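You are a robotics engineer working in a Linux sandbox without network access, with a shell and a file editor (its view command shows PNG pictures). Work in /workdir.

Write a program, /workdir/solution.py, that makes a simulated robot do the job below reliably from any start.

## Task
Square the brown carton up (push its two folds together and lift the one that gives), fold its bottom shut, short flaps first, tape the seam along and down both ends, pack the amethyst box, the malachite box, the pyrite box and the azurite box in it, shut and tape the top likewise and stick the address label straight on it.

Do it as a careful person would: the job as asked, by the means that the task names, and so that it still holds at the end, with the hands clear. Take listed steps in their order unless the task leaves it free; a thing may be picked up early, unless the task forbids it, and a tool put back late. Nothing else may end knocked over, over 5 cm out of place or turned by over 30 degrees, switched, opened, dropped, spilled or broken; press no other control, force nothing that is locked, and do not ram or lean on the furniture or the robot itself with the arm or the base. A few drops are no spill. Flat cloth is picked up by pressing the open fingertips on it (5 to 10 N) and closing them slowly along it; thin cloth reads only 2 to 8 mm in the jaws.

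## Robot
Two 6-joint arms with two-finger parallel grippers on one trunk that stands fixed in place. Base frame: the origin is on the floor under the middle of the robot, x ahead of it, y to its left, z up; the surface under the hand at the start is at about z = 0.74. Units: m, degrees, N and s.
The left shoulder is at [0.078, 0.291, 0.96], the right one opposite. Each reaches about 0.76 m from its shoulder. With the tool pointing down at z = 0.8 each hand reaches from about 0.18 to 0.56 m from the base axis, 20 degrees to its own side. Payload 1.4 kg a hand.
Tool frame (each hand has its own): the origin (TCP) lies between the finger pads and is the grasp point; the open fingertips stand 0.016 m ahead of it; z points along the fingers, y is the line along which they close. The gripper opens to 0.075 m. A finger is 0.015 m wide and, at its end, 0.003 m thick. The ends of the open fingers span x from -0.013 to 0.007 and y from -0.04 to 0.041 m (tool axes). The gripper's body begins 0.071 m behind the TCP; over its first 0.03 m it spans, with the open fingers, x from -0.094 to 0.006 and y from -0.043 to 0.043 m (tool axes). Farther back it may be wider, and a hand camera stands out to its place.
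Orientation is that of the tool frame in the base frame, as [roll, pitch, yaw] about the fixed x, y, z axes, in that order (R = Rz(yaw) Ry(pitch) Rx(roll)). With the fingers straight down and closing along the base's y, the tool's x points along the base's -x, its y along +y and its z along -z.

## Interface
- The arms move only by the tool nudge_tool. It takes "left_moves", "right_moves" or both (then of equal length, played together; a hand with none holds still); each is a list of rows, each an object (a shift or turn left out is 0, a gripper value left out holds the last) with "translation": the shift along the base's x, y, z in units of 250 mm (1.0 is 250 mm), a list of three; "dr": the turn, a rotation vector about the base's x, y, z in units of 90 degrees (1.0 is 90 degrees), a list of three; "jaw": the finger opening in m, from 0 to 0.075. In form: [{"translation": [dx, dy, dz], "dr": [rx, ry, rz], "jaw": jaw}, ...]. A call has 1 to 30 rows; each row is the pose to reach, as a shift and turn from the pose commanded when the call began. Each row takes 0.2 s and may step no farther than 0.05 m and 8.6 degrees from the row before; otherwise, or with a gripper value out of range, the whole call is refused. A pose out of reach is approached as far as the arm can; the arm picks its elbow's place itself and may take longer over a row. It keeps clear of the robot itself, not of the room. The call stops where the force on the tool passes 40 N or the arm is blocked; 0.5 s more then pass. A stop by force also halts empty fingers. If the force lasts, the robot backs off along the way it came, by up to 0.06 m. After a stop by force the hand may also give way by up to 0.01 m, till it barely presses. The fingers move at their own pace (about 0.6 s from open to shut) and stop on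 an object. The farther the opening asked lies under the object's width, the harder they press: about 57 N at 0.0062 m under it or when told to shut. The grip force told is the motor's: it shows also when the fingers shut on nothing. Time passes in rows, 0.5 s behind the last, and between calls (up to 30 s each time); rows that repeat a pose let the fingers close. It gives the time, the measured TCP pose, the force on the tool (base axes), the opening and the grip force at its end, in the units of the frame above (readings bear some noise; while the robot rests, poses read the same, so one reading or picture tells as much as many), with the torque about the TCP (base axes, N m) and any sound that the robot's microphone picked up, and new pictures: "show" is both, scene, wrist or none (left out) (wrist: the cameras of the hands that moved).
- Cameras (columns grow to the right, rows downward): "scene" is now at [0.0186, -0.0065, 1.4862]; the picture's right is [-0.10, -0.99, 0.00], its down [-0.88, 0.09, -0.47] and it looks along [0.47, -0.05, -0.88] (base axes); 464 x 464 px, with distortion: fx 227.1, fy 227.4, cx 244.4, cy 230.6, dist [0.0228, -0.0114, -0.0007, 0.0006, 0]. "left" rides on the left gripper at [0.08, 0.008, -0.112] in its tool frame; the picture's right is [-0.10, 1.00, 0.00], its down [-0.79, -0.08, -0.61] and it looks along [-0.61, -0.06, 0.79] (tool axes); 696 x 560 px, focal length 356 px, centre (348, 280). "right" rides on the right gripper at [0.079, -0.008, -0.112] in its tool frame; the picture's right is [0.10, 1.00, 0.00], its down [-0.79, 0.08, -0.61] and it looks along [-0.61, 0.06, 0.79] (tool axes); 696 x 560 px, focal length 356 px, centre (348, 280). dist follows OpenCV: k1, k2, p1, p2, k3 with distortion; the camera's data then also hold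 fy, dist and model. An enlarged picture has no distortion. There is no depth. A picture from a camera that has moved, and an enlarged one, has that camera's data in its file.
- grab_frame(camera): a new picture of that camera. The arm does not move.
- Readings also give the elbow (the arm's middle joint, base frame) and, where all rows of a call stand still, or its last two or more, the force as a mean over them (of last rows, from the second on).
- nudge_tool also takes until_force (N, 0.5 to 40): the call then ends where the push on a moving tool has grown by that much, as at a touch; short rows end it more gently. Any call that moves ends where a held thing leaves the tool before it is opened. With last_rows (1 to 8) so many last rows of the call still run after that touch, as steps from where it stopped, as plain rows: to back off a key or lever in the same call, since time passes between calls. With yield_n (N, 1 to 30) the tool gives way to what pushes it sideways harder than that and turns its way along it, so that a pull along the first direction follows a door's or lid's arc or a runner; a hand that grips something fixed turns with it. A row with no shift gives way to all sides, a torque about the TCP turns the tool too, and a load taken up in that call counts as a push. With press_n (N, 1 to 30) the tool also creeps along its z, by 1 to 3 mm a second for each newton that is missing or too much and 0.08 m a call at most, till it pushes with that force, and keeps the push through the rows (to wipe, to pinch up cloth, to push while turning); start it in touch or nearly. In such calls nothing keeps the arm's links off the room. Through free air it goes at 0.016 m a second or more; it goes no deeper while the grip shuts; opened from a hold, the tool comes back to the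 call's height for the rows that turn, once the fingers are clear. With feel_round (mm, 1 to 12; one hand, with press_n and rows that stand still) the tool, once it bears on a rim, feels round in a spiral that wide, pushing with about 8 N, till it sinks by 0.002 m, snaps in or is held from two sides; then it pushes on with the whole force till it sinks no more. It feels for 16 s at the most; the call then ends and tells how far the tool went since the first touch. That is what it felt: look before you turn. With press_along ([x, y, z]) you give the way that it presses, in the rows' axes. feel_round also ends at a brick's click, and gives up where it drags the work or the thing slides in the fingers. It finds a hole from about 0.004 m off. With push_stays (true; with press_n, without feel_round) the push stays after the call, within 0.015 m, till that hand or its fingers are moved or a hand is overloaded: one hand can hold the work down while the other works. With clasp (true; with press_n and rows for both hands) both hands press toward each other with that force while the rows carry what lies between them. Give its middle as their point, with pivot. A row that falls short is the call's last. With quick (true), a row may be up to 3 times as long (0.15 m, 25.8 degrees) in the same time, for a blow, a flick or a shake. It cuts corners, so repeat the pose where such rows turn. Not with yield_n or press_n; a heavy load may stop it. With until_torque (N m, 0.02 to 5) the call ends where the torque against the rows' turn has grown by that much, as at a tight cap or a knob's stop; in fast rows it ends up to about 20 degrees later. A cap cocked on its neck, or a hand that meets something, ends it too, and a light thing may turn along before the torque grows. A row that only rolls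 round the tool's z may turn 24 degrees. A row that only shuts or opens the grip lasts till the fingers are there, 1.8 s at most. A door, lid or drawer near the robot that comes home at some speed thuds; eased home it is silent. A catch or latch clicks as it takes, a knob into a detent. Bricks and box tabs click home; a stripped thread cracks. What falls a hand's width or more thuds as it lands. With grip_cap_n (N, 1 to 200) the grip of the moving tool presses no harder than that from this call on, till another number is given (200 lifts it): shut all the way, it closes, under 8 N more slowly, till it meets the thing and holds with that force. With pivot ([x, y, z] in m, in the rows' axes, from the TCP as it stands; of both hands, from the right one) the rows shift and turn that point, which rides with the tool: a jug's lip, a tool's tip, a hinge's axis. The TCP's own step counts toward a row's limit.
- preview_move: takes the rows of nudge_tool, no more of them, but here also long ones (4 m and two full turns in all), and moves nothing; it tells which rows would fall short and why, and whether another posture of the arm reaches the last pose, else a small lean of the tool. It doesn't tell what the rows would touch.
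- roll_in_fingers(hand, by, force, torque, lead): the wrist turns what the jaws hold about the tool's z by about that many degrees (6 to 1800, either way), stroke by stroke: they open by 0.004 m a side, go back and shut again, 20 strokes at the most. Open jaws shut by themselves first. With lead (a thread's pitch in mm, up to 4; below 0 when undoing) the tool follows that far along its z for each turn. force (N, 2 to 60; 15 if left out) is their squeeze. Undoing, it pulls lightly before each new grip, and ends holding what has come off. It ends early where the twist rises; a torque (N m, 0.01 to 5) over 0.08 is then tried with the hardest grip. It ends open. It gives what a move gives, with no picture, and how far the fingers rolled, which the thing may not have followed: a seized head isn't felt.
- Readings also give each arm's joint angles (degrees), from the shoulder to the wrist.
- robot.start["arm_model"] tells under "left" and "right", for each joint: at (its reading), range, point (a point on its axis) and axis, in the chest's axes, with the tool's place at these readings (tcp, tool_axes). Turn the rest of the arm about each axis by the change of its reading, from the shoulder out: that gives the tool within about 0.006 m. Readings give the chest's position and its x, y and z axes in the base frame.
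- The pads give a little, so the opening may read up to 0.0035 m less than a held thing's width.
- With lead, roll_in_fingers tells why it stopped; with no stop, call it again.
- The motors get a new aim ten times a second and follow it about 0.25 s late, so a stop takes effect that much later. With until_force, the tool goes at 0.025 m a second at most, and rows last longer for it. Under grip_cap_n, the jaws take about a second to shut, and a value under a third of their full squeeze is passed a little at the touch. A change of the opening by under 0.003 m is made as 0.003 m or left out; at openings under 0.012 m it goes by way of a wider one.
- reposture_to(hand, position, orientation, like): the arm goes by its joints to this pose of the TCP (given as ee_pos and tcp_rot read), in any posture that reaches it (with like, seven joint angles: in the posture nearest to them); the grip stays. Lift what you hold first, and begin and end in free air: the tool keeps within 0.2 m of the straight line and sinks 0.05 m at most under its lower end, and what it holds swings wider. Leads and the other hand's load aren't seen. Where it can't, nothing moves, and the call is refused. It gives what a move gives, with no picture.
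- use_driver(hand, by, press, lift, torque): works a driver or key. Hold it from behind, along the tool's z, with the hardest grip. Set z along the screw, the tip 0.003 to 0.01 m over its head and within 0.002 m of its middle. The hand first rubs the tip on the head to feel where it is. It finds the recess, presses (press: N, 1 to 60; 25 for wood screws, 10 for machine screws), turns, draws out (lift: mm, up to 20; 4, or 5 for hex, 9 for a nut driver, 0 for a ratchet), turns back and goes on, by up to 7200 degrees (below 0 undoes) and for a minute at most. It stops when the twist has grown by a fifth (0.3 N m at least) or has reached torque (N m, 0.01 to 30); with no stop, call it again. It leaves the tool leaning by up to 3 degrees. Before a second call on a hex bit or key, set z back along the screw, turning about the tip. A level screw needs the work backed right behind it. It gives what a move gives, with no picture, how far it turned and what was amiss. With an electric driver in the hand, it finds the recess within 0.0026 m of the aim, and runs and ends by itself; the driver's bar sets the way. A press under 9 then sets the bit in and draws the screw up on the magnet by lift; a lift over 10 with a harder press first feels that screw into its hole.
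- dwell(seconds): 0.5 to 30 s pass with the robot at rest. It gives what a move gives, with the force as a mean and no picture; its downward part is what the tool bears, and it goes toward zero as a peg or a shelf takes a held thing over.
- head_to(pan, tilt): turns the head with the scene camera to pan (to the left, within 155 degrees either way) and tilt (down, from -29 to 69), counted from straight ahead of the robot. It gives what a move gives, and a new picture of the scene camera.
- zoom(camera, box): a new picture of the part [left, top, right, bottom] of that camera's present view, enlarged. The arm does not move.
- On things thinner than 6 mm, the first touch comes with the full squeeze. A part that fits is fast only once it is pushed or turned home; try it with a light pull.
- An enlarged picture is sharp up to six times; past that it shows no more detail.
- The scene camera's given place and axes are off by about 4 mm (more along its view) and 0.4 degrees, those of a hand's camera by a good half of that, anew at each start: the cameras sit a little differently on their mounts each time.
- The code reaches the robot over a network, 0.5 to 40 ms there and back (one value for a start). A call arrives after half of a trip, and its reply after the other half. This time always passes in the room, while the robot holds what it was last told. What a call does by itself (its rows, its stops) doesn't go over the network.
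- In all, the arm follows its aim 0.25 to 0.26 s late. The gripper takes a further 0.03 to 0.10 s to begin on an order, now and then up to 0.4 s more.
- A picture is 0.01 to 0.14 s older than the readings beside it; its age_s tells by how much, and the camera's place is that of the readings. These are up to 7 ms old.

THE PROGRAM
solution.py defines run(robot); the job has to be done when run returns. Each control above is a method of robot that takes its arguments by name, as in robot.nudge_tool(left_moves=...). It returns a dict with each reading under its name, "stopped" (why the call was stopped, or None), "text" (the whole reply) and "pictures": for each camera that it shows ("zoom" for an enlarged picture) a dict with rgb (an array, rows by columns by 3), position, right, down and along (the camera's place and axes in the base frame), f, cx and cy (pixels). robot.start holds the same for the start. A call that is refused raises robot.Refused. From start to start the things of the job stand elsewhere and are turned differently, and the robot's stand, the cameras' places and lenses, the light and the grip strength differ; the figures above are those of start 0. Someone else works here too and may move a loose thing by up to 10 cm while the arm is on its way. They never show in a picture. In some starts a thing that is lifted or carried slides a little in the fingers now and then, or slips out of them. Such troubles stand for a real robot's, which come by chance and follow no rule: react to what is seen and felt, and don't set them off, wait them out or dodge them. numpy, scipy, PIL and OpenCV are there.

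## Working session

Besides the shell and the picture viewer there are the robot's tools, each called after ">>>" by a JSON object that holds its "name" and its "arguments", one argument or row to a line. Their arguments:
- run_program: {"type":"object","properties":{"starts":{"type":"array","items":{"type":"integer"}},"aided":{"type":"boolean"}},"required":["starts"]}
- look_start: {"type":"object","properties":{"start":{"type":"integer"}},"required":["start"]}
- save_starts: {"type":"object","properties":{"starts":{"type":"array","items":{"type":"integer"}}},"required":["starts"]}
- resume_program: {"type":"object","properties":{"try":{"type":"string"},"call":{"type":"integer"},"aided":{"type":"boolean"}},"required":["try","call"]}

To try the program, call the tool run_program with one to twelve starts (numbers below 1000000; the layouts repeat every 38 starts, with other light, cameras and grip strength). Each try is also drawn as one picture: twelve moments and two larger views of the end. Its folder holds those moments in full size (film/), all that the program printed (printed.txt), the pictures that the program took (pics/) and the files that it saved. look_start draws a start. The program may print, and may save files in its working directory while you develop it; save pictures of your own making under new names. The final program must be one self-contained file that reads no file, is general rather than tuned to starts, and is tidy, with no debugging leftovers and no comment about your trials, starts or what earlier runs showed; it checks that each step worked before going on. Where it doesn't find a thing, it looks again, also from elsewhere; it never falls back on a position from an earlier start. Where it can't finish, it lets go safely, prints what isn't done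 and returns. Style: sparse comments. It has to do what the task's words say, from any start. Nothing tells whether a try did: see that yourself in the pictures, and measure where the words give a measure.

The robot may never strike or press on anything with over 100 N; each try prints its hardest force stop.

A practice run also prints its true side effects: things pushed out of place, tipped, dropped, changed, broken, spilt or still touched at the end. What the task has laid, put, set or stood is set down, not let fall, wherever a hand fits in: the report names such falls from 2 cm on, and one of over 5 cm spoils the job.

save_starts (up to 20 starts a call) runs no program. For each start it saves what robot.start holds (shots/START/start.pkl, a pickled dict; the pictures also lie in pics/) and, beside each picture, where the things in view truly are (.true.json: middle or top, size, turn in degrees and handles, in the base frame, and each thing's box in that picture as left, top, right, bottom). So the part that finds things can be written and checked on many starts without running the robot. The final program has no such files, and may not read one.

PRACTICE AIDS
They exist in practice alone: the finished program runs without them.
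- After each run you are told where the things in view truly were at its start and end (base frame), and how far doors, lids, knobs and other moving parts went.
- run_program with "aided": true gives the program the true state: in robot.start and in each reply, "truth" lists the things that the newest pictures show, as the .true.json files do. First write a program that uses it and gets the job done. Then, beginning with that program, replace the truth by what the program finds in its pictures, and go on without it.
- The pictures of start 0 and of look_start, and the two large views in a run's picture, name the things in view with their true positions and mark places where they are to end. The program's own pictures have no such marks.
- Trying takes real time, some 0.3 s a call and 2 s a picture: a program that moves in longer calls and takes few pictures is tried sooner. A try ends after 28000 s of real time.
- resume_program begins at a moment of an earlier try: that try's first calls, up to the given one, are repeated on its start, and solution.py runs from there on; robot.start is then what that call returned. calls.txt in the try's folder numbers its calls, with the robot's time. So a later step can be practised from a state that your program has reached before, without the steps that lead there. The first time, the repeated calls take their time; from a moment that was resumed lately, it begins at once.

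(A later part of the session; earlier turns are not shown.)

```bash
cd /workdir && cat src/a_shape.py src/b_bot.py src/c_things.py
```

```text
# --------------------------------------------------------------- clearance

@functools.lru_cache(maxsize=64)
def hand_balls(opening):
    """Balls (x, y, z, radius) in tool axes that fill the gripper and its camera."""
    balls = [(0.08, 0, -0.112, 0.022), (0.045, 0, -0.122, 0.01), (0.01, 0, -0.135, 0.01),
             (-0.044, 0, -0.105, 0.032), (-0.044, 0, -0.14, 0.032), (-0.044, 0, -0.17, 0.034),
             (-0.08, 0, -0.092, 0.016)]
    for s in (-1, 1):
        y = opening / 2
        balls += [(-0.003, s * (y + 0.002), 0.01, 0.006), (-0.006, s * (y + 0.004), -0.006, 0.009),
                  (-0.006, s * (y + 0.009), -0.028, 0.011), (-0.024, s * (y + 0.009), -0.032, 0.011),
                  (-0.008, s * (y + 0.022), -0.053, 0.014), (-0.034, s * (y + 0.02), -0.056, 0.015),
                  (-0.06, s * (y + 0.02), -0.064, 0.014), (-0.083, s * (y + 0.024), -0.064, 0.013),
                  (-0.022, s * (y + 0.003), -0.003, 0.008), (-0.04, s * (y + 0.006), -0.022, 0.011),
                  (-0.06, s * (y + 0.008), -0.04, 0.012), (-0.082, s * (y + 0.01), -0.058, 0.013),
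                  (-0.008, s * 0.034, -0.08, 0.013), (-0.044, s * 0.034, -0.08, 0.013), (-0.08, s * 0.034, -0.08, 0.013)]
    return np.array(balls)


def arm_balls(hand, p, R, opening, load=()):
    """Middles and radii of balls that fill the hand with its load, the wrist and the forearm."""
    _, elbow, wrist, centre = links(hand, joints(hand, p, R)[0])[:4]
    across = unit(np.cross(UP, centre - vec(0.06, 0.3 * SIDE[hand], 0)))
    front = np.cross(unit(centre - wrist), across)
    balls = np.vstack([hand_balls(opening), *load])
    more = [centre + front * 0.055, wrist + front * 0.04] + [wrist + (elbow - wrist) * t for t in np.linspace(0, 1, 7)]
    return np.vstack([p + balls[:, :3] @ R.T, more]), np.r_[balls[:, 3], [0.043] * len(more)]


def room(hand, pose):
    """How far a pose keeps from the joints' ends (degrees) and from the robot's platform and shoulder (mm)."""
    p, R, opening = (*pose, None)[:3]
    q, spare = joints(hand, p, R)
    if spare < -10 or min(p[0], p[0] - 0.2 * R[0, 2]) > 0.3:
        return spare
    pitch, out = q[1:4].sum(), heading(-SIDE[hand] * q[0])
    wrist = p - R @ vec(TOOL_X, 0, TOOL_Z) + 0.055 * (UP * sin(pitch) - out * cos(pitch))
    balls = hand_balls(0.04 if opening is None else opening)
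    (x, y, z), radii = np.vstack([p + balls[:, :3] @ R.T, wrist]).T, np.append(balls[:, 3], 0.043)
    platform = np.maximum(x - 0.168, z - 0.854) - radii
    shoulder = np.maximum(np.hypot(x - 0.06, y - 0.3 * SIDE[hand]) - 0.063, z - 0.985) - radii
    return min(spare, 1000 * platform.min(), 1000 * shoulder.min())


def least_room(*goals):
    return min(room(hand, pose) for goal in goals for hand, pose in goal.items())


def block(centre, size, yaw):
    return np.asarray(centre, float), np.asarray(size, float) / 2, rot(UP, yaw)


def gap(middles, radii, blocks):
    """Least distance of the balls from the blocks; below 0 where they overlap."""
    least = np.inf
    for centre, half, R in blocks:
        d = np.abs((middles - centre) @ R) - half
        d = np.linalg.norm(np.maximum(d, 0), axis=1) + np.minimum(d.max(axis=1), 0)
        least = min(least, (d - radii).min())
    return least


# ------------------------------------------------------------------ motion

HANDS = ('left', 'right')
TIP = vec(-0.003, 0, 0.014)
PARK = vec(-60, -15, 125, 62, 90, -30)
TABLE_TOP = block((0.6, 0, TABLE - 0.05), (1.0, 2.0, 0.1), 0)


class Trouble(Exception):
    pass


def blend(a, b, t):
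    return a[0] + (b[0] - a[0]) * t, from_rotvec(rotvec(b[1] @ a[1].T) * t) @ a[1]


def raised(pose, height):
    return (pose[0] + UP * height, *pose[1:])


def joint_path(hand, a, b, count):
    qa, qb = joints(hand, a[0], a[1])[0], joints(hand, b[0], b[1])[0]
    return [links(hand, qa + (qb - qa) * (i + 1) / count)[4:] for i in range(count)]


class Bot:
    """Absolute moves on top of nudge_tool.

    A pose is (position, axes, opening or None) as the arm reads it; a goal is a pose for each hand that moves.
    Places are given as the head's camera sees them; offset leads from those to each arm's readings.
    """

    def __init__(self, robot):
        self.robot = robot
        self.now = dict(robot.start)
        self.aim = {h: self.read(h) for h in HANDS}
        self.offset = {h: np.zeros(3) for h in HANDS}
        self.load = {h: () for h in HANDS}
        self.astray = set()

    def note(self, reply):
        self.now.update(reply)
        return reply

    def read(self, hand):
        R = Rotation.from_euler('xyz', self.now[hand + '_tcp_rot'], degrees=True).as_matrix()
        return vec(*self.now[hand + '_ee_pos']), R

    def width(self, hand):
        return self.now[hand + '_width']

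    def point(self, hand, at=TIP):
        p, R = self.read(hand)
        return p + R @ at - self.offset[hand]

    def pose(self, hand, P, R, jaw=None, at=TIP, force=None, torque=None):
        """The aim that puts the tool's point `at` on P, pushing with this force."""
        p = P + self.offset[hand] - R @ at
        return (p, R, jaw) if force is None else (*loaded(hand, p, R, force, torque), jaw)

    def shifted(self, hand, by, jaw=None):
        return self.aim[hand][0] + by, self.aim[hand][1], jaw

    def balls(self, hand, pose):
        opening = pose[2] if len(pose) > 2 and pose[2] is not None else self.width(hand)
        return arm_balls(hand, pose[0] - self.offset[hand], pose[1], opening, self.load[hand])

    def sweep(self, *goals):
        """The balls of the arms at all these goals."""
        balls = [self.balls(h, pose) for goal in goals for h, pose in goal.items()]
        return np.vstack([middles for middles, _ in balls]), np.concatenate([radii for _, radii in balls])

    def play(self, paths, slack=1.0, **options):
        """Runs equally long lists of poses, one row for each; a few rows may fall a little short."""
        moves = {}
        for h, path in paths.items():
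            p0, R0 = self.aim[h]
            moves[h + '_moves'] = [
                {'translation': ((p - p0) / 0.25).tolist(), 'dr': (rotvec(R @ R0.T) / (np.pi / 2)).tolist(),
                 **({} if jaw is None else {'jaw': float(jaw)})} for p, R, jaw in path[:30]]
        try:
            reply = self.note(self.robot.nudge_tool(**moves, **options))
        except self.robot.Refused as refusal:
            raise Trouble(f'a move was refused: {refusal}')
        why = reply['stopped'] or next((text for key, text in reply.items() if 'out of reach' in key), '')
        done = int(re.search(r'row (\d+)|$', why)[1] or 1) if why else 30
        self.aim.update({h: path[:done][-1][:2] for h, path in paths.items()})
        if reply['stopped']:
            goal, self.aim = {h: (*self.aim[h], None) for h in HANDS}, {h: self.read(h) for h in HANDS}
            lost = [h for h in HANDS if self.load[h] and h + ' hand' in why and 'left the tool' in why]
            self.load.update(dict.fromkeys(lost, ()))
            # Card that springs from the fingers ends a call as a dropped load does.
            if lost or 'left the tool' not in why:
                raise Trouble(f'a move ended early: {why}')
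            self.go({**goal, **{h: path[:done][-1] for h, path in paths.items()}})
        elif why:
            short = re.search(r'short by ([\d.]+) m and ([\d.]+)', why)
            slack -= max(float(short[1]) / 0.014, float(short[2]) / 9, 0.15) if short else 2
            hands = {h for h in paths if any(key.startswith(h + ' hand out of reach') for key in reply)}
            self.astray |= hands
            if slack < 0:
                self.aim.update({h: self.read(h) for h in hands})
                raise Trouble(f'a move fell short: {why}')
        if done < len(next(iter(paths.values()))):
            self.play({h: path[done:] for h, path in paths.items()}, slack, **options)

    def go(self, *goals, step=0.025, turn=6.0, hold=0, **options):
        """Straight lines through the goals."""
        paths = {h: [] for goal in goals for h in goal}
        last = {h: (*self.aim[h], None) for h in paths}
        for goal in goals:
            goal = {**last, **goal}
            n = max(max(np.linalg.norm(g[0] - last[h][0]) / step, angle_of(g[1] @ last[h][1].T) / turn) for h, g in goal.items())
            n = max(1, int(np.ceil(n - 1e-6)))
            for h, g in goal.items():
                paths[h] += [(*blend(last[h], g, (i + 1) / n), g[2]) for i in range(n)]
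            last = goal
        self.play({h: path + path[-1:] * hold for h, path in paths.items()}, **options)

    def grip(self, hand, opening, rows=4, **options):
        self.play({hand: [(*self.aim[hand], opening)] * rows}, **options)
        return self.width(hand)

    def wait(self, seconds):
        self.note(self.robot.dwell(seconds=seconds))

    def lag(self, hand):
        return self.read(hand)[0] - self.aim[hand][0]

    def settle(self, *hands):
        """Takes up what the hands rest off their aims, unless it is more than free air or a row that fell short explains."""
        goal = {h: (*self.aim[h], None) for h in hands
                if np.linalg.norm(self.lag(h) + UP * 0.007) < (0.045 if h in self.astray else 0.02)
                and (np.linalg.norm(self.lag(h)) > 0.0025 or angle_of(self.read(h)[1] @ self.aim[h][1].T) > 1.5)}
        self.astray -= set(hands)
        for h in goal:
            self.aim[h] = self.read(h)
        if goal:
            self.go(goal)

    def route(self, hand, goal, blocks):
        """Waypoints to a pose that keep the arm clear of the blocks."""
        start = (*self.aim[hand], None)
        wide = max(self.width(hand), goal[2] or 0)

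        def clear(pose):
            return min(gap(*self.balls(hand, (pose[0], pose[1], wide)), blocks), 0.021 + room(hand, pose) / 1000)

        def lifted(pose, height):
            shoulder = vec(0.06, 0.3 * SIDE[hand], pose[0][2])
            for inward in (0, 0.03, 0.06, 0.1):
                higher = (pose[0] + UP * height + unit(shoulder - pose[0]) * inward, pose[1], None)
                if room(hand, higher) > 3:
                    return [higher]
            return []

        need, best = min(0.025, clear(start), clear(goal)) - 0.003, None
        for a, b in ((0, 0), (0.05, 0), (0, 0.05), (0.05, 0.05), (0.1, 0.05), (0.05, 0.1), (0.1, 0.1), (0.16, 0.16), (0.22, 0.22)):
            way = (lifted(start, a) if a else []) + (lifted(goal, b) if b else []) + [goal]
            least = min(clear(p) for u, v in zip([start] + way, way) for p in joint_path(hand, u, v, 10))
            if least >= need:
                return way
            if best is None or least > best[0]:
                best = least, way
        return best[1]

    def travel(self, goal, blocks, pace=0.04):
        """Goes to a goal by the joints, which never leaves the arms' reach."""
        paths = {}
        for h, pose in goal.items():
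            last, paths[h] = self.aim[h], []
            for way in self.route(h, pose, blocks + [TABLE_TOP]):
                for count in range(1, 100):
                    leg = joint_path(h, last, way, count)
                    if all(np.linalg.norm(u[0] - v[0]) < pace and angle_of(u[1] @ v[1].T) < pace * 205
                           for u, v in zip([last] + leg, leg)):
                        break
                paths[h] += [(*p, way[2]) for p in leg]
                last = way
        count = max(map(len, paths.values()))
        self.play({h: path + path[-1:] * (count - len(path)) for h, path in paths.items()})


# ------------------------------------------------------------------ things

LENGTH, WIDTH, WALL, FLAP, CARD = 0.213, 0.143, 0.096, 0.07, 0.004
BOX = vec(0.062, 0.046, 0.034)
LABEL, LABEL_Z = vec(0.114, 0.076, 0.001), 0.815
ROLL, ROLLER, HANDLE = vec(0.037, 0.0075, 0), vec(0.142, -0.051, 0), vec(-0.093, -0.017, 0)
ROLLER_RADIUS = 0.0115
PLATE = [vec(x, y, -0.028) for x, y in ((-0.039, 0.022), (0.064, 0.024), (0.143, -0.046), (0.137, -0.056), (0.094, -0.046), (-0.037, -0.036))]
# How the tape gun can lie: its roll, its pitch and the height of its middle.
RESTING = {'flat': (0, 0, 0.769), 'flipped': (180, 4.5, 0.767), 'roller up': (-90, 20.7, 0.789), 'roller down': (90, 6.7, 0.786)}
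LIES = {**RESTING, 'rising': (-103, 20.7, 0.794), 'tipping right': (-40, 16.5, 0.79), 'tipping left': (40, 5, 0.788)}
NEAR, RIGHT, FAR, LEFT = range(4)
UNFOLDED, TUCKED, AJAR, SHUT = (0, 0, 0, 0), (0, 98, 0, 98), (45, 98, 45, 98), (90, 90, 90, 90)


@dataclass(frozen=True, eq=False)
class Thing:
    """Something that lies on the table; parts() are cuboids about its middle, x along its yaw."""
    centre: np.ndarray
    yaw: float

    @property
    def ahead(self):
        return heading(self.yaw)

    @property
    def right(self):
        return heading(self.yaw - 90)

    def place(self, local):
        return self.centre + np.asarray(local) @ rot(UP, self.yaw).T

    def blocks(self):
        return [(self.place(c), half, rot(UP, self.yaw) @ R) for c, half, R in self.bulk()]

    def bulk(self):
        return self.parts()

    def marks(self):
        return []

    def solids(self):
        return self.parts()

    def differs(self, other, shift, turn):
        return apart(self.centre, other.centre) > shift or abs(wrap(self.yaw - other.yaw)) > turn


def polygon(corners):
    return list(zip(corners, corners[1:] + corners[:1]))


def rectangle(x, y, z):
    return polygon([vec(x, y, z), vec(-x, y, z), vec(-x, -y, z), vec(x, -y, z)])


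def circle(centre, radius):
    return polygon([centre + heading(a) * radius for a in range(0, 360, 15)])


class Box(Thing):
    def parts(self):
        return [block(UP * (TABLE + BOX[2] / 2), BOX, 0)]

    def marks(self):
        return rectangle(0.026, 0.0145, TABLE + BOX[2])


class Label(Thing):
    """The label on its feeder; it overhangs at its back end."""

    def parts(self):
        return [block(UP * LABEL_Z, LABEL, 0)]

    def bulk(self):
        return self.parts() + [block((0.026, 0, TABLE + 0.0375), (0.118, 0.12, 0.075), 0)]


@dataclass(frozen=True, eq=False)
class Gun(Thing):
    """The tape gun. In its own axes x leads from the handle to the roller, and z away from its steel plate."""
    lie: str = 'flat'

    @property
    def tilt(self):
        return rot(EY, -LIES[self.lie][1]) @ rot(EX, LIES[self.lie][0])

    @property
    def axes(self):
        return rot(UP, self.yaw) @ self.tilt

    def local(self, point):
        return point @ self.tilt.T + UP * LIES[self.lie][2]

    def at(self, point=np.zeros(3), up=0.0):
        return self.place(self.local(point)) + UP * up

    def tilted(self, *blocks):
        return [(self.local(centre), half, self.tilt @ R) for centre, half, R in blocks]

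    def parts(self):
        return self.tilted(block(HANDLE, (0.12, 0.022, 0.026), 0))

    def marks(self):
        lines = circle(ROLL + UP * 0.025, 0.055) + circle(ROLL + UP * 0.026, 0.036)
        if self.lie != 'flat':
            lines += circle(ROLL - UP * 0.025, 0.055) + polygon(PLATE)
            lines += [(ROLLER + heading(a) * ROLLER_RADIUS + UP * z, ROLLER + heading(a + 60) * ROLLER_RADIUS + UP * z)
                      for a in range(0, 360, 60) for z in (-0.025, 0.025)]
        return [(self.local(p), self.local(q)) for p, q in lines]

    def solids(self):
        roll = [block(ROLL, (0.1, 0.042, 0.049), a) for a in (0, 45, 90, 135)]
        plate = block((0.015, -0.008, -0.027), (0.1, 0.056, 0.002), 0), block((0.09, -0.02, -0.027), (0.1, 0.022, 0.002), -36)
        return self.parts() + (self.tilted(*roll, *plate) if self.lie != 'flat' else [])

    def bulk(self):
        roll = [block(ROLL, (0.112, 0.047, 0.058), a) for a in (0, 45, 90, 135)]
        plate = [block((0.015, -0.008, -0.027), (0.135, 0.08, 0.026), 0)] * (self.lie != 'flat')
        return self.parts() + self.tilted(*roll, block((0.125, -0.025, 0), (0.08, 0.08, 0.058), 0), *plate)


@dataclass(frozen=True, eq=False)
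class Carton(Thing):
    """Flat or lying, its open ends point along its yaw; standing, its long walls face that way.

    turned: its bottom is the far or lower end. skew: how far it is out of square. flaps: the angles of the upper ones.
    """
    stance: str = 'flat'
    turned: bool = False
    skew: float = 0.0
    flaps: tuple = UNFOLDED

    @property
    def hinge(self):
        return {'bottom up': 0.907, 'upright': 0.839}[self.stance]

    @property
    def is_open(self):
        return self.stance == 'upright' and self.flaps == UNFOLDED

    @property
    def middle(self):
        return level(self.centre, TABLE + (CARD + WIDTH * cos(self.skew)) / 2 if self.stance == 'lying' else self.hinge - 0.0485)

    def at(self, right=0.0, ahead=0.0, up=0.0):
        """A point counted from the middle between the hinges of the upper long flaps."""
        return self.place((ahead, -right, self.hinge + up))

    def parts(self):
        if self.stance == 'flat':
            return [block(UP * (TABLE + 0.0055), (WALL + 2 * FLAP, 0.353, 0.011), 0)]
        axis, across = (EX, -UP) if self.stance == 'lying' else (UP, EX)
        across = (across * cos(self.skew) + EY * sin(self.skew)) * WIDTH / 2
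        corners = [UP * self.middle[2] + across * a + EY * b * LENGTH / 2 for a, b in ((-1, 1), (-1, -1), (1, -1), (1, 1))]
        return tube(corners, axis, self.flaps, SHUT if self.stance == 'upright' else UNFOLDED)

    def marks(self):
        if self.stance != 'flat':
            return []
        y, z = -0.035 if self.turned else 0.035, TABLE + 0.011
        return [(vec(x * 0.05, y + d, z), vec(x * 0.114, y + d, z)) for x in (1, -1) for d in (0.003, -0.003)]

    def bulk(self):
        corners = np.array([c + R @ (half * s) for c, half, R in self.parts() for s in CORNERS])
        low, high = corners.min(axis=0), corners.max(axis=0)
        return [block((low + high) / 2, high - low, 0)]


CORNERS = np.array(list(itertools.product((1.0, -1.0), repeat=3)))


def tube(corners, axis, upper, lower):
    """The four walls between these corners, each followed by its two flaps at the given angles."""
    parts = []
    for k in range(4):
        p, q = corners[k], corners[(k + 1) % 4]
        along, middle, half = unit(q - p), (p + q) / 2, np.linalg.norm(q - p) / 2
        inward = np.cross(axis, along)
        inward = inward * np.sign(inward @ (np.mean(corners, axis=0) - middle))
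        reach = 0.0485 if k % 2 == 0 else 0.0445
        parts.append((middle, vec(half, CARD / 2, WALL / 2), np.column_stack([along, inward, axis])))
        for out, angle in ((axis, upper[k]), (-axis, lower[k])):
            way = out * cos(angle) + inward * sin(angle)
            parts.append((middle + out * reach + way * FLAP / 2, vec(half - 0.003, CARD / 2, FLAP / 2),
                          np.column_stack([along, np.cross(way, along), way])))
    return parts
```

```bash
cd /workdir && cat src/i_tape.py; cat tools/ed.py tools/jobs.py tools/show.py; cat tools/vis.py | head -40
```

```text
# -------------------------------------------------------------------- tape

GUN_WEIGHT, GUN_BALANCE = UP * 4.5, vec(0.02, -0.005, -0.003)
# How a fallen gun is held so that it tips on towards its plate; then how the hand swings off it, and how far it tips to its right.
NEXT_LIE = {'flipped': 'rising', 'roller up': 'tipping right', 'roller down': 'tipping left'}
RELEASE = {'rising': (-35, 0), 'tipping right': (-50, 0.028), 'tipping left': (50, -0.028)}
GUN_BALLS = np.array([(*(ROLL + heading(a) * 0.028), 0.028) for a in range(0, 360, 60)]
                     + [(0.105, -0.025, 0, 0.028), (0.135, -0.04, 0, 0.028), (0.14, -0.005, 0, 0.028)]
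                     + [(x, -0.017, 0, 0.015) for x in (-0.14, -0.11)])


@dataclass(frozen=True, eq=False)
class GunGrip:
    """Where the right hand holds the gun, and its axes, in those of the gun; how wide that is there."""
    at: np.ndarray
    axes: np.ndarray
    width: float = 0.021

    def opening(self, play):
        return min(self.width + play, 0.075)

    def pose(self, bot, origin, G, jaw=None, push=None):
        """Without a push the table bears the gun."""
        P, R = origin + G @ self.at, G @ self.axes
        if push is None:
            return {'right': bot.pose('right', P, R, jaw, np.zeros(3))}
        torque = np.cross(G @ (ROLLER - self.at), push) + np.cross(G @ (GUN_BALANCE - self.at), GUN_WEIGHT)
        return {'right': bot.pose('right', P, R, jaw, np.zeros(3), push + GUN_WEIGHT, torque)}

    def over(self, bot, gun, off=0.0, jaw=None, held=False):
        """So high over a gun that lies there, or holding it so high over that place."""
        return self.pose(bot, gun.at(up=off), gun.axes, jaw, np.zeros(3) if held else None)

    def leaving(self, bot, gun):
        """From a tilted gun the lower finger first swings out from under the handle."""
        if gun.lie not in RELEASE:
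            return [self.over(bot, gun, 0.06)]
        swing, aside = RELEASE[gun.lie]
        axes, fallen = rot(EX, swing) @ self.axes, replace(gun, centre=gun.centre + gun.right * aside)
        return [GunGrip(level(self.at) - axes[:, 2] * back, axes).over(bot, fallen, jaw=self.opening(0.04)) for back in (0, 0.07)]

    def reach(self, bot, gun):
        return least_room(self.over(bot, gun), self.over(bot, gun, 0.05, held=True), *self.leaving(bot, gun))

    def margin(self, job, gun):
        arm = job.bot.sweep(self.over(job.bot, gun, jaw=self.opening(0.029)), *self.leaving(job.bot, gun)[1:])
        close = [TABLE_TOP] + (gun.blocks()[1:] if self.at[0] < 0 else [])
        return min(self.reach(job.bot, gun), 10, 1000 * gap(*arm, close) + 12, 500 * gap(*arm, job.blocks(job.gun)) + 6)

    def in_hand(self, point):
        return (point - self.at) @ self.axes


def grips_for(lie, places, width, sides=(0,)):
    return [GunGrip(vec(*at), Gun(np.zeros(3), 0, lie).tilt.T @ down(0, lean, side) @ rot(UP, turn), width)
            for side in sides for at in places for turn in (0, 180) for lean in (20, 8, 32, -4, 44, -16, -28, -40)]


BY_HANDLE = {lie: grips_for(lie, [(along, -0.017, high) for along in (-0.07, -0.09)], *how) for lie, high, *how in
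             (('flat', 0, 0.021, (0, 15, -15)), ('flipped', -0.008, 0.021), ('roller up', 0, 0.034), ('roller down', 0, 0.034))}
BY_ROLL = {lie: grips_for(lie, [ROLL + EY * high], 0.053, (0, 12, -12)) for lie, high in (('roller up', -0.032), ('roller down', 0.026))}
# The wrist can bring the gun to the carton only with this grip, and it takes that only on a gun that points well to the left.
WORKING = GunGrip(vec(-0.055, -0.017, 0), down(0, 12) @ rot(UP, 180))


def take_gun(job, grip):
    bot = job.bot
    job.travel(grip.over(bot, job.gun, 0.06, grip.opening(0.039)))
    bot.settle('right')
    seen, score = fit(job.look_from('right'), job.gun, 0.022, 10, 0.012 * (job.gun.lie == 'flat'))
    print('   gun', round(score, 2), mm(seen.centre - job.gun.centre), round(seen.yaw - job.gun.yaw))
    if score < (0.4 if seen.lie == 'flat' else 0.3):
        raise Trouble('the tape gun is not where it was')
    bot.go(grip.over(bot, seen, 0.025))
    bot.settle('right')
    bot.go(grip.over(bot, seen), step=0.012)
    if abs(bot.grip('right', 0, rows=6, grip_cap_n=200) - grip.width) > 0.002 + 0.15 * grip.width:
        bot.grip('right', grip.opening(0.039))
        raise Trouble('the tape gun is not in the fingers')
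    job.gun, job.gun_grip, job.gun_from = None, grip, job.gun
    bot.load['right'] = (np.column_stack([grip.in_hand(GUN_BALLS[:, :3]), GUN_BALLS[:, 3]]),)
    bot.go(grip.over(bot, seen, 0.005, held=True), grip.over(bot, seen, 0.03, held=True), step=0.015)


def carry_gun(job, origin, G):
    """Keeps it close over the table and to the right of the carton, so that it can't fall far; else it goes over all things."""
    bot, grip, radii = job.bot, job.gun_grip, GUN_BALLS[:, 3]
    goal = grip.pose(bot, origin, G, push=np.zeros(3))
    path = joint_path('right', bot.read('right'), grip.pose(bot, origin, G)['right'], 16)[:-1]

    def detour(height, aside):
        way, least = [], np.inf
        for i, (p, R) in enumerate(path):
            axes, leeway = R @ grip.axes.T, 0.035 * min(i + 1, len(path) - i)
            middle, balls = p - bot.offset['right'] - axes @ grip.at, GUN_BALLS[:, :3] @ axes.T
            middle += UP * np.clip(height - (middle[2] + balls[:, 2] - radii).min(), -leeway, 3 * leeway)
            middle -= EY * next((d for d in np.arange(0, min(aside, leeway), 0.01)
                                 if gap(middle + balls - EY * d, radii, job.carton.blocks()) > 0.03), min(aside, leeway))
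            way.append(grip.pose(bot, middle, axes, push=np.zeros(3)))
            least = min(least, gap(middle + balls, radii, job.blocks()))
        return min(least_room(*way) - 3, 1000 * min(least - 0.012, gap(*bot.sweep(*way[1:-1]), job.blocks())), 0), way
    short, way = max((detour(TABLE + height, aside) for height, aside in ((0.032, 0.1), (0.032, 0.04), (0.08, 0.06), (0.2, 0))),
                     key=lambda rated: rated[0])
    print('   carry', round(short))
    bot.go(*way, goal, step=0.03)


def put_gun(job, there):
    bot, grip = job.bot, job.gun_grip
    carry_gun(job, there.at(up=0.03), there.axes)
    bot.go(grip.over(bot, there, 0.002, held=True), grip.over(bot, there), step=0.008)
    bot.load['right'] = ()
    job.gun, job.gun_grip = there, None
    bot.grip('right', grip.opening(0.019 if there.lie in RELEASE else 0.039))
    bot.go(*grip.leaving(bot, there), step=0.02)


def see_gun(job):
    job.park('right')
    job.gun = job.find('tape gun', find_gun, job.gun, 0.45)


def room_round(job, gun):
    """How far a gun that lay so would keep from the other things and from the table's edge."""
    middles = gun.at(GUN_BALLS[:, :3])
    return min(gap(middles, GUN_BALLS[:, 3], job.blocks(job.gun)), gun.at(ROLL)[0] - job.table_from - 0.04, 0.58 - middles[:9, 0].max())


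def drag_gun(job, shift):
    """Closed fingertips press on the roll and draw the gun along."""
    bot, blocks, force = job.bot, job.blocks() + [TABLE_TOP], unit(shift) * 7 - UP * 10
    top = job.gun.at(ROLL, 0.031)

    def at(R, P, push=None):
        return {'right': bot.pose('right', P, R, 0, force=push)}

    def merit(R):
        return min(least_room(at(R, top + UP * 0.04), at(R, top), at(R, top + shift, force), at(R, top + shift + UP * 0.04)),
                   1000 * gap(*bot.sweep(at(R, top + UP * 0.02)), blocks), 12) - 6 * R[2, 2]
    R = max((down(*a) for a in itertools.product(range(-120, 61, 30), (-20, 0, 15, 30, 45), (0, 20, -20))), key=merit)
    job.travel(at(R, top + UP * 0.04))
    bot.settle('right')
    bot.go(at(R, top), at(R, top, UP * force[2]), at(R, top, force), at(R, top + shift, force), at(R, top + shift), step=0.008)
    bot.go(at(R, top + shift + UP * 0.04))


def handiness(job, gun):
    return max(grip.margin(job, gun) for grip in BY_HANDLE[gun.lie][:32])


def lay_anew(job, grips, lie):
    """Sets the gun down in this lie, where there is room and its handle is within reach."""
    lying = job.gun

    def merit(gun):
        fallen = Gun(gun.centre + gun.right * RELEASE[lie][1] * 2, gun.yaw) if lie in RELEASE else gun
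        return (200 * min(room_round(job, gun), room_round(job, fallen), 0.04) - 10 * apart(gun.centre, lying.centre)
                - 0.01 * abs(wrap(gun.yaw - lying.yaw)) - 60 * max(0, apart(gun.at(HANDLE), (0.06, -0.3)) - 0.47))
    spots = [lying.centre] + [vec(x, y, 0) for x in (0.42, 0.47, 0.52) for y in (-0.38, -0.44, -0.5)]
    places = {gun: merit(gun) + (0 if lie in RELEASE else handiness(job, gun)) for yaw in range(0, 360, 24)
              for gun in sorted((Gun(P, lying.yaw + yaw, lie) for P in spots), key=merit)[-3:]}
    grips = sorted(((grip.margin(job, lying), grip) for grip in grips), key=lambda rated: -rated[0])[:14]
    best, grip, there = max(((min(margin, grip.margin(job, gun)) + worth, grip, gun)
                             for gun, worth in places.items() for margin, grip in grips), key=lambda plan: plan[0])
    print('   roll', round(best, 1), round(grip.margin(job, lying)), round(grip.margin(job, there)), mm(there.centre[:2]), round(wrap(there.yaw)), mm(grip.at), np.round(grip.axes[:, 2], 2))
    take_gun(job, grip)
    put_gun(job, there)


def right_gun(job):
    """Brings a fallen gun within reach and, a quarter turn at a time, on to its plate."""
    def merit(shift):
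        moved = replace(job.gun, centre=job.gun.centre + shift)
        return min(handiness(job, moved), 1000 * room_round(job, moved))
    for _ in range(7):
        lie = job.gun.lie
        print('   lies', job.gun.lie, mm(job.gun.centre[:2]), round(job.gun.yaw), tgun(job.bot))
        if any(grip.margin(job, job.gun) > 2 for grip in BY_HANDLE[lie]):
            if lie == 'flat':
                return
            lay_anew(job, BY_HANDLE[lie], NEXT_LIE[lie])
        elif lie in BY_ROLL:
            lay_anew(job, BY_ROLL[lie], lie)
        else:
            drag_gun(job, max((heading(a) * d for a in range(0, 360, 45) for d in (0.06, 0.12)), key=merit))
        see_gun(job)
    raise Trouble('the tape gun cannot be set right')


def move_gun(job, there):
    """Where no grip serves both places, it turns the gun as far as one can and takes it anew."""
    for _ in range(4):
        right_gun(job)
        stops = [replace(there, yaw=there.yaw + part * wrap(job.gun.yaw - there.yaw)) for part in (0, 0.3, 0.5, 0.7, 0.9)]
        grips = [(grip.margin(job, job.gun), grip) for grip in BY_HANDLE['flat']]
        for stop in stops:
            margin, grip = max(((min(margin, grip.margin(job, stop)), grip) for margin, grip in grips), key=lambda rated: rated[0])
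            if margin > 2:
                break
        else:
            raise Trouble('the tape gun is out of reach')
        take_gun(job, grip)
        put_gun(job, stop)
        if stop is stops[0]:
            return
    raise Trouble('the tape gun cannot be brought round')


def gun_stand(job):
    """Where the gun lies between its uses."""
    def cost(gun):
        return (max(0, 12 - WORKING.reach(job.bot, gun)) + max(0, 12 - BY_HANDLE['flat'][0].reach(job.bot, gun)) + 0.02 * gun.yaw
                + 200 * max(0, 0.26 - distance(job.spot, gun)) + 300 * max(0, job.table_from + 0.08 - gun.centre[0])
                + 300 * max(0, 0.07 - min(distance(gun.place(part), job.carton) for part in (ROLL, ROLLER)))
                + 10 * apart(gun.centre, job.gun_home.centre))
    return min((Gun(vec(x, y, 0), yaw) for x in np.arange(0.38, 0.57, 0.03) for y in np.arange(-0.53, -0.35, 0.03)
                for yaw in (42, 50, 60)), key=cost)


def head_down(carton, right, up):
    """The gun's middle and axes with its roller at this place in the plane of the seam."""
    G = rot(carton.ahead, 5) @ np.column_stack([-UP, carton.right, -carton.ahead])
    return carton.at(right, 0, up) - G @ ROLLER, G


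def rolling(bot, carton, right, up, push=np.zeros(3), off=np.zeros(3)):
    origin, G = head_down(carton, right, up)
    return WORKING.pose(bot, origin + off, G, push=push)


def holding(bot, carton, up, jaw, force):
    """The left hand with a finger on each long flap."""
    return {'left': bot.pose('left', carton.at(-0.01, 0, up), down(carton.yaw - 90, 40), jaw, vec(-0.003, 0, 0.015), force)}


def find_bias(job, pic, end, seen):
    """What the roller is off its reading: a light touch on the seam tells its height, and the picture the rest."""
    bot, heights = job.bot, []
    for up in np.arange(0.05, -0.03, -0.007):
        bot.go(rolling(bot, job.carton, 0.05, up, off=end - seen))
        heights.append(bot.point('right', WORKING.in_hand(ROLLER))[2])
        if len(heights) > 3 and heights[-3] - heights[-1] < 0.004:
            bot.go(rolling(bot, job.carton, 0.055, up + 0.04, off=end - seen))
            print('   touch', mm(np.array(heights) - job.carton.hinge))
            return end - pic.point(pic.pixel(seen), end[2] - heights[-1] + job.carton.hinge + CARD + ROLLER_RADIUS)
    raise Trouble('the roller does not meet the carton')


def stroke(job):
    """Rolls out to the right end, then up its wall, along the seam past the middle and back."""
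    bot = job.bot
    wall, top = LENGTH / 2 + 0.0025 + ROLLER_RADIUS, CARD + ROLLER_RADIUS
    carry_gun(job, *head_down(job.carton, 0.2, TABLE + 0.055 - job.carton.hinge))
    job.see_carton()
    job.travel(holding(bot, job.carton, 0.08, 0.075, np.zeros(3)))
    bot.settle('left')
    bot.go(*[holding(bot, job.carton, up, jaw, -UP * force) for up, jaw, force in
             ((0.04, 0.075, 0), (0.034, 0.062, 6), (0.024, 0.048, 11), (0.012, 0.038, 13), (0.002, 0.036, 17))], step=0.008, hold=1)
    job.see_carton(flaps=SHUT)
    carton, lag = job.carton, np.zeros(3)
    bot.go(rolling(bot, carton, 0.17, -0.03))
    end = bot.point('right', WORKING.in_hand(ROLLER + UP * 0.025))
    pic = job.look(end, 0.2)
    seen = find_roller(pic, end)
    if seen is None:
        raise Trouble('the roller of the tape gun is not to be seen')
    bot.go(rolling(bot, carton, 0.16, 0.055))
    bias = find_bias(job, pic, end, seen)
    print('   roller', mm(end - seen), mm(bias))

    def miss(right, up):
        return carton.at(right, 0, up) + bias - bot.point('right', WORKING.in_hand(ROLLER))

    def gun(right, up, inward=0.0, downward=0.0):
        return rolling(bot, carton, right, up, -carton.right * inward - UP * downward, bias + lag)

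    def both(right, up, inward=0.0, downward=0.0):
        return {**gun(right, up, inward, downward), **holding(bot, carton, 0.002, 0.036, carton.right * inward - UP * 17)}

    def bring(right, up):
        for _ in range(3):
            bot.go(both(right, up), step=0.015)
            if np.linalg.norm(miss(right, up)) < 0.005:
                break
            lag[:] = np.clip(lag + miss(right, up), -0.03, 0.03)
        if np.linalg.norm(miss(right, up)) > 0.018:
            raise Trouble('the tape gun is held up')
        lag[:] = carton.ahead * (lag @ carton.ahead)

    def set_on(right):
        bring(right, top + 0.014)
        bot.go(both(right, top), both(right, top, 0, 7), step=0.008, hold=1)
    set_on(0.07)
    bot.go(both(0.112, top, 0, 7), both(wall + 0.012, 0, 0, 2), step=0.006)
    bring(wall + 0.015, -0.046)
    bot.go(both(wall, -0.046), both(wall, -0.046, 6.5), step=0.008, hold=1)
    bot.go(both(wall, -0.002, 6.5), step=0.005, hold=1)
    bot.go(both(wall + 0.004, 0), both(wall, top + 0.024), step=0.01)
    set_on(0.08)
    bot.go(both(0.03, top, 1, 7.5), step=0.006)
    bot.go(holding(bot, carton, 0.004, 0.036, -UP * 8), holding(bot, carton, 0.01, 0.036, np.zeros(3)),
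           holding(bot, carton, 0.04, 0.036, np.zeros(3)), step=0.015)
    job.park('left')
    bot.go(gun(-0.045, top, 0, 7.5), step=0.006)
    bot.go(gun(0.095, top, 0, 6.5), step=0.008)
    bot.go(gun(0.095, top), gun(0.11, top + 0.025), gun(0.18, 0.02), step=0.014)


def end_is_taped(job):
    bot, carton = job.bot, job.carton
    job.travel({'right': bot.pose('right', carton.at(0.115, 0, 0.045), down(carton.yaw + 90, 25), 0.075)})
    bot.settle('right')
    close = job.look_from('right')
    job.park()
    pic = job.see_carton()
    return wall_is_taped(close, job.carton) and seam_is_taped(pic, job.carton, np.arange(-0.01, 0.096, 0.015))


def tape_end(job):
    stand = gun_stand(job)
    if job.gun.lie != 'flat' or job.gun.differs(stand, 0.04, 20) or WORKING.reach(job.bot, job.gun) < 3:
        move_gun(job, stand)
        job.see_carton()
    straighten(job)
    job.park('left')
    take_gun(job, WORKING)
    stroke(job)
    put_gun(job, stand)
    if not end_is_taped(job):
        raise Trouble('the tape did not take')


def return_gun(job):
    def is_back(shift, turn):
        see_gun(job)
        return job.gun.lie == 'flat' and not job.gun.differs(job.gun_home, shift, turn)
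    if not is_back(0.02, 10):
        # The arm gives under the load and sets it down short of its aim.
        move_gun(job, replace(job.gun_home, centre=job.gun_home.centre + EX * 0.022))
        if not is_back(0.035, 20):
            raise Trouble('the tape gun is not back in its place')
def sub(p,a,b,new):
    p='/workdir/src/'+p+'.py'; s=open(p).read(); i=s.index(a); j=s.index(b,i+1) if b else len(s); open(p,'w').write(s[:i]+new+s[j:])
def rep(p,a,b):
    p='/workdir/src/'+p+'.py'; s=open(p).read(); assert s.count(a)==1,(p,a,s.count(a)); open(p,'w').write(s.replace(a,b))
# exec after vis.py: mkjob(s) = offline Job of a layout (from the saved starts)
import os
exec(open('/workdir/tools/layouts.py').read())
class FakeRobot:
    def __init__(s,st): s.start=st
GUNS=pickle.load(open('/workdir/tools/guns.pkl','rb')) if os.path.exists('/workdir/tools/guns.pkl') else {}
def mkjob(s):
    st=pickle.load(open(f'/workdir/shots/{s}/start.pkl','rb')); job=Job(FakeRobot(st)); d=L[s]
    job.boxes={n:Box(level(d[n+' box']['centre']),wrap(d[n+' box']['yaw'],180)) for n in BOXES}
    t=d['address label']; job.label=Label(level(t['centre']),t['yaw']+90)
    w=d['brown carton back wall']; B=vec(*w['pivot']); u=unit(level(vec(*w['centre'])-B))
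    turned=bool(u[1]<0); job.carton=Carton(level(B+u*0.175),yaw_of(u*(-1 if turned else 1))-90,'flat',turned)
    if s in GUNS: job.gun=job.gun_home=Gun(*GUNS[s])
    job.table_from = min(c[0] - np.abs(R[0]) @ half for c, half, R in job.blocks(job.label))
    if job.gun: job.spot=work_spot(job)
    return job
# show.py RUN pattern [indices...] : saved looks with the believed things drawn in
import sys
exec(open('/workdir/tools/vis.py').read())
def thaw(o): return globals()[o[1]](**{k:v for k,v in o[2].items() if k not in('swing','front')}) if o else None
def looks(run,pat=''):
    out=[]
    for f in sorted(glob.glob(f'/workdir/runs/{run}/looks/*.pkl')):
        d=pickle.load(open(f,'rb'))
        if pat in d['kind']+' '+d['who']: d['pic']=Picture(d['data'],d['shade']); d['things']={k:thaw(v) for k,v in d['things'].items()}; d['f']=f[-15:-4]; out.append(d)
    return out
if __name__=='__main__' and len(sys.argv)>1:
    ls=looks(sys.argv[1],sys.argv[2]); print(len(ls)); ls=[ls[int(i)] for i in sys.argv[3:]] or ls
    print([(d['f'],d['who'][:14]) for d in ls])
    ims=[cv2.resize(draw(d['pic'],[] if os.environ.get('P') else d['things'].values()),(560,500)) for d in ls] if (os:=__import__('os')) else 0
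    sheet(ims,min(3,len(ims)),int(os.environ.get('W',460)))
import glob,pickle,time,sys,json
exec(''.join(open(f).read() for f in sorted(glob.glob('/workdir/src/[a-x]*.py'))))
np.set_printoptions(precision=4,suppress=True,linewidth=200)
def draw(pic,things,k=1.0,pitch=0.006):
    im=cv2.resize(np.clip(pic.rgb,0,255).astype('u1'),None,fx=k,fy=k,interpolation=cv2.INTER_CUBIC)
    for t in things:
        if t is None: continue
        for u,v in pic.pixel(t.place(outline(pic,t,pitch)[0])): cv2.circle(im,(int(((u+.5)*k-.5)*8),int(((v+.5)*k-.5)*8)),5,(0,255,255),-1,cv2.LINE_AA,3)
    return im
def sheet(ims,cols,w=None,fn='/tmp/m.png'):
    h0,w0=ims[0].shape[:2]; w=w or w0; ims=[cv2.resize(i,(w,w*h0//w0),interpolation=cv2.INTER_AREA) for i in ims]
    while len(ims)%cols: ims.append(ims[0]*0)
    cv2.imwrite(fn,np.vstack([np.hstack(ims[i:i+cols]) for i in range(0,len(ims),cols)])[:,:,::-1])
```

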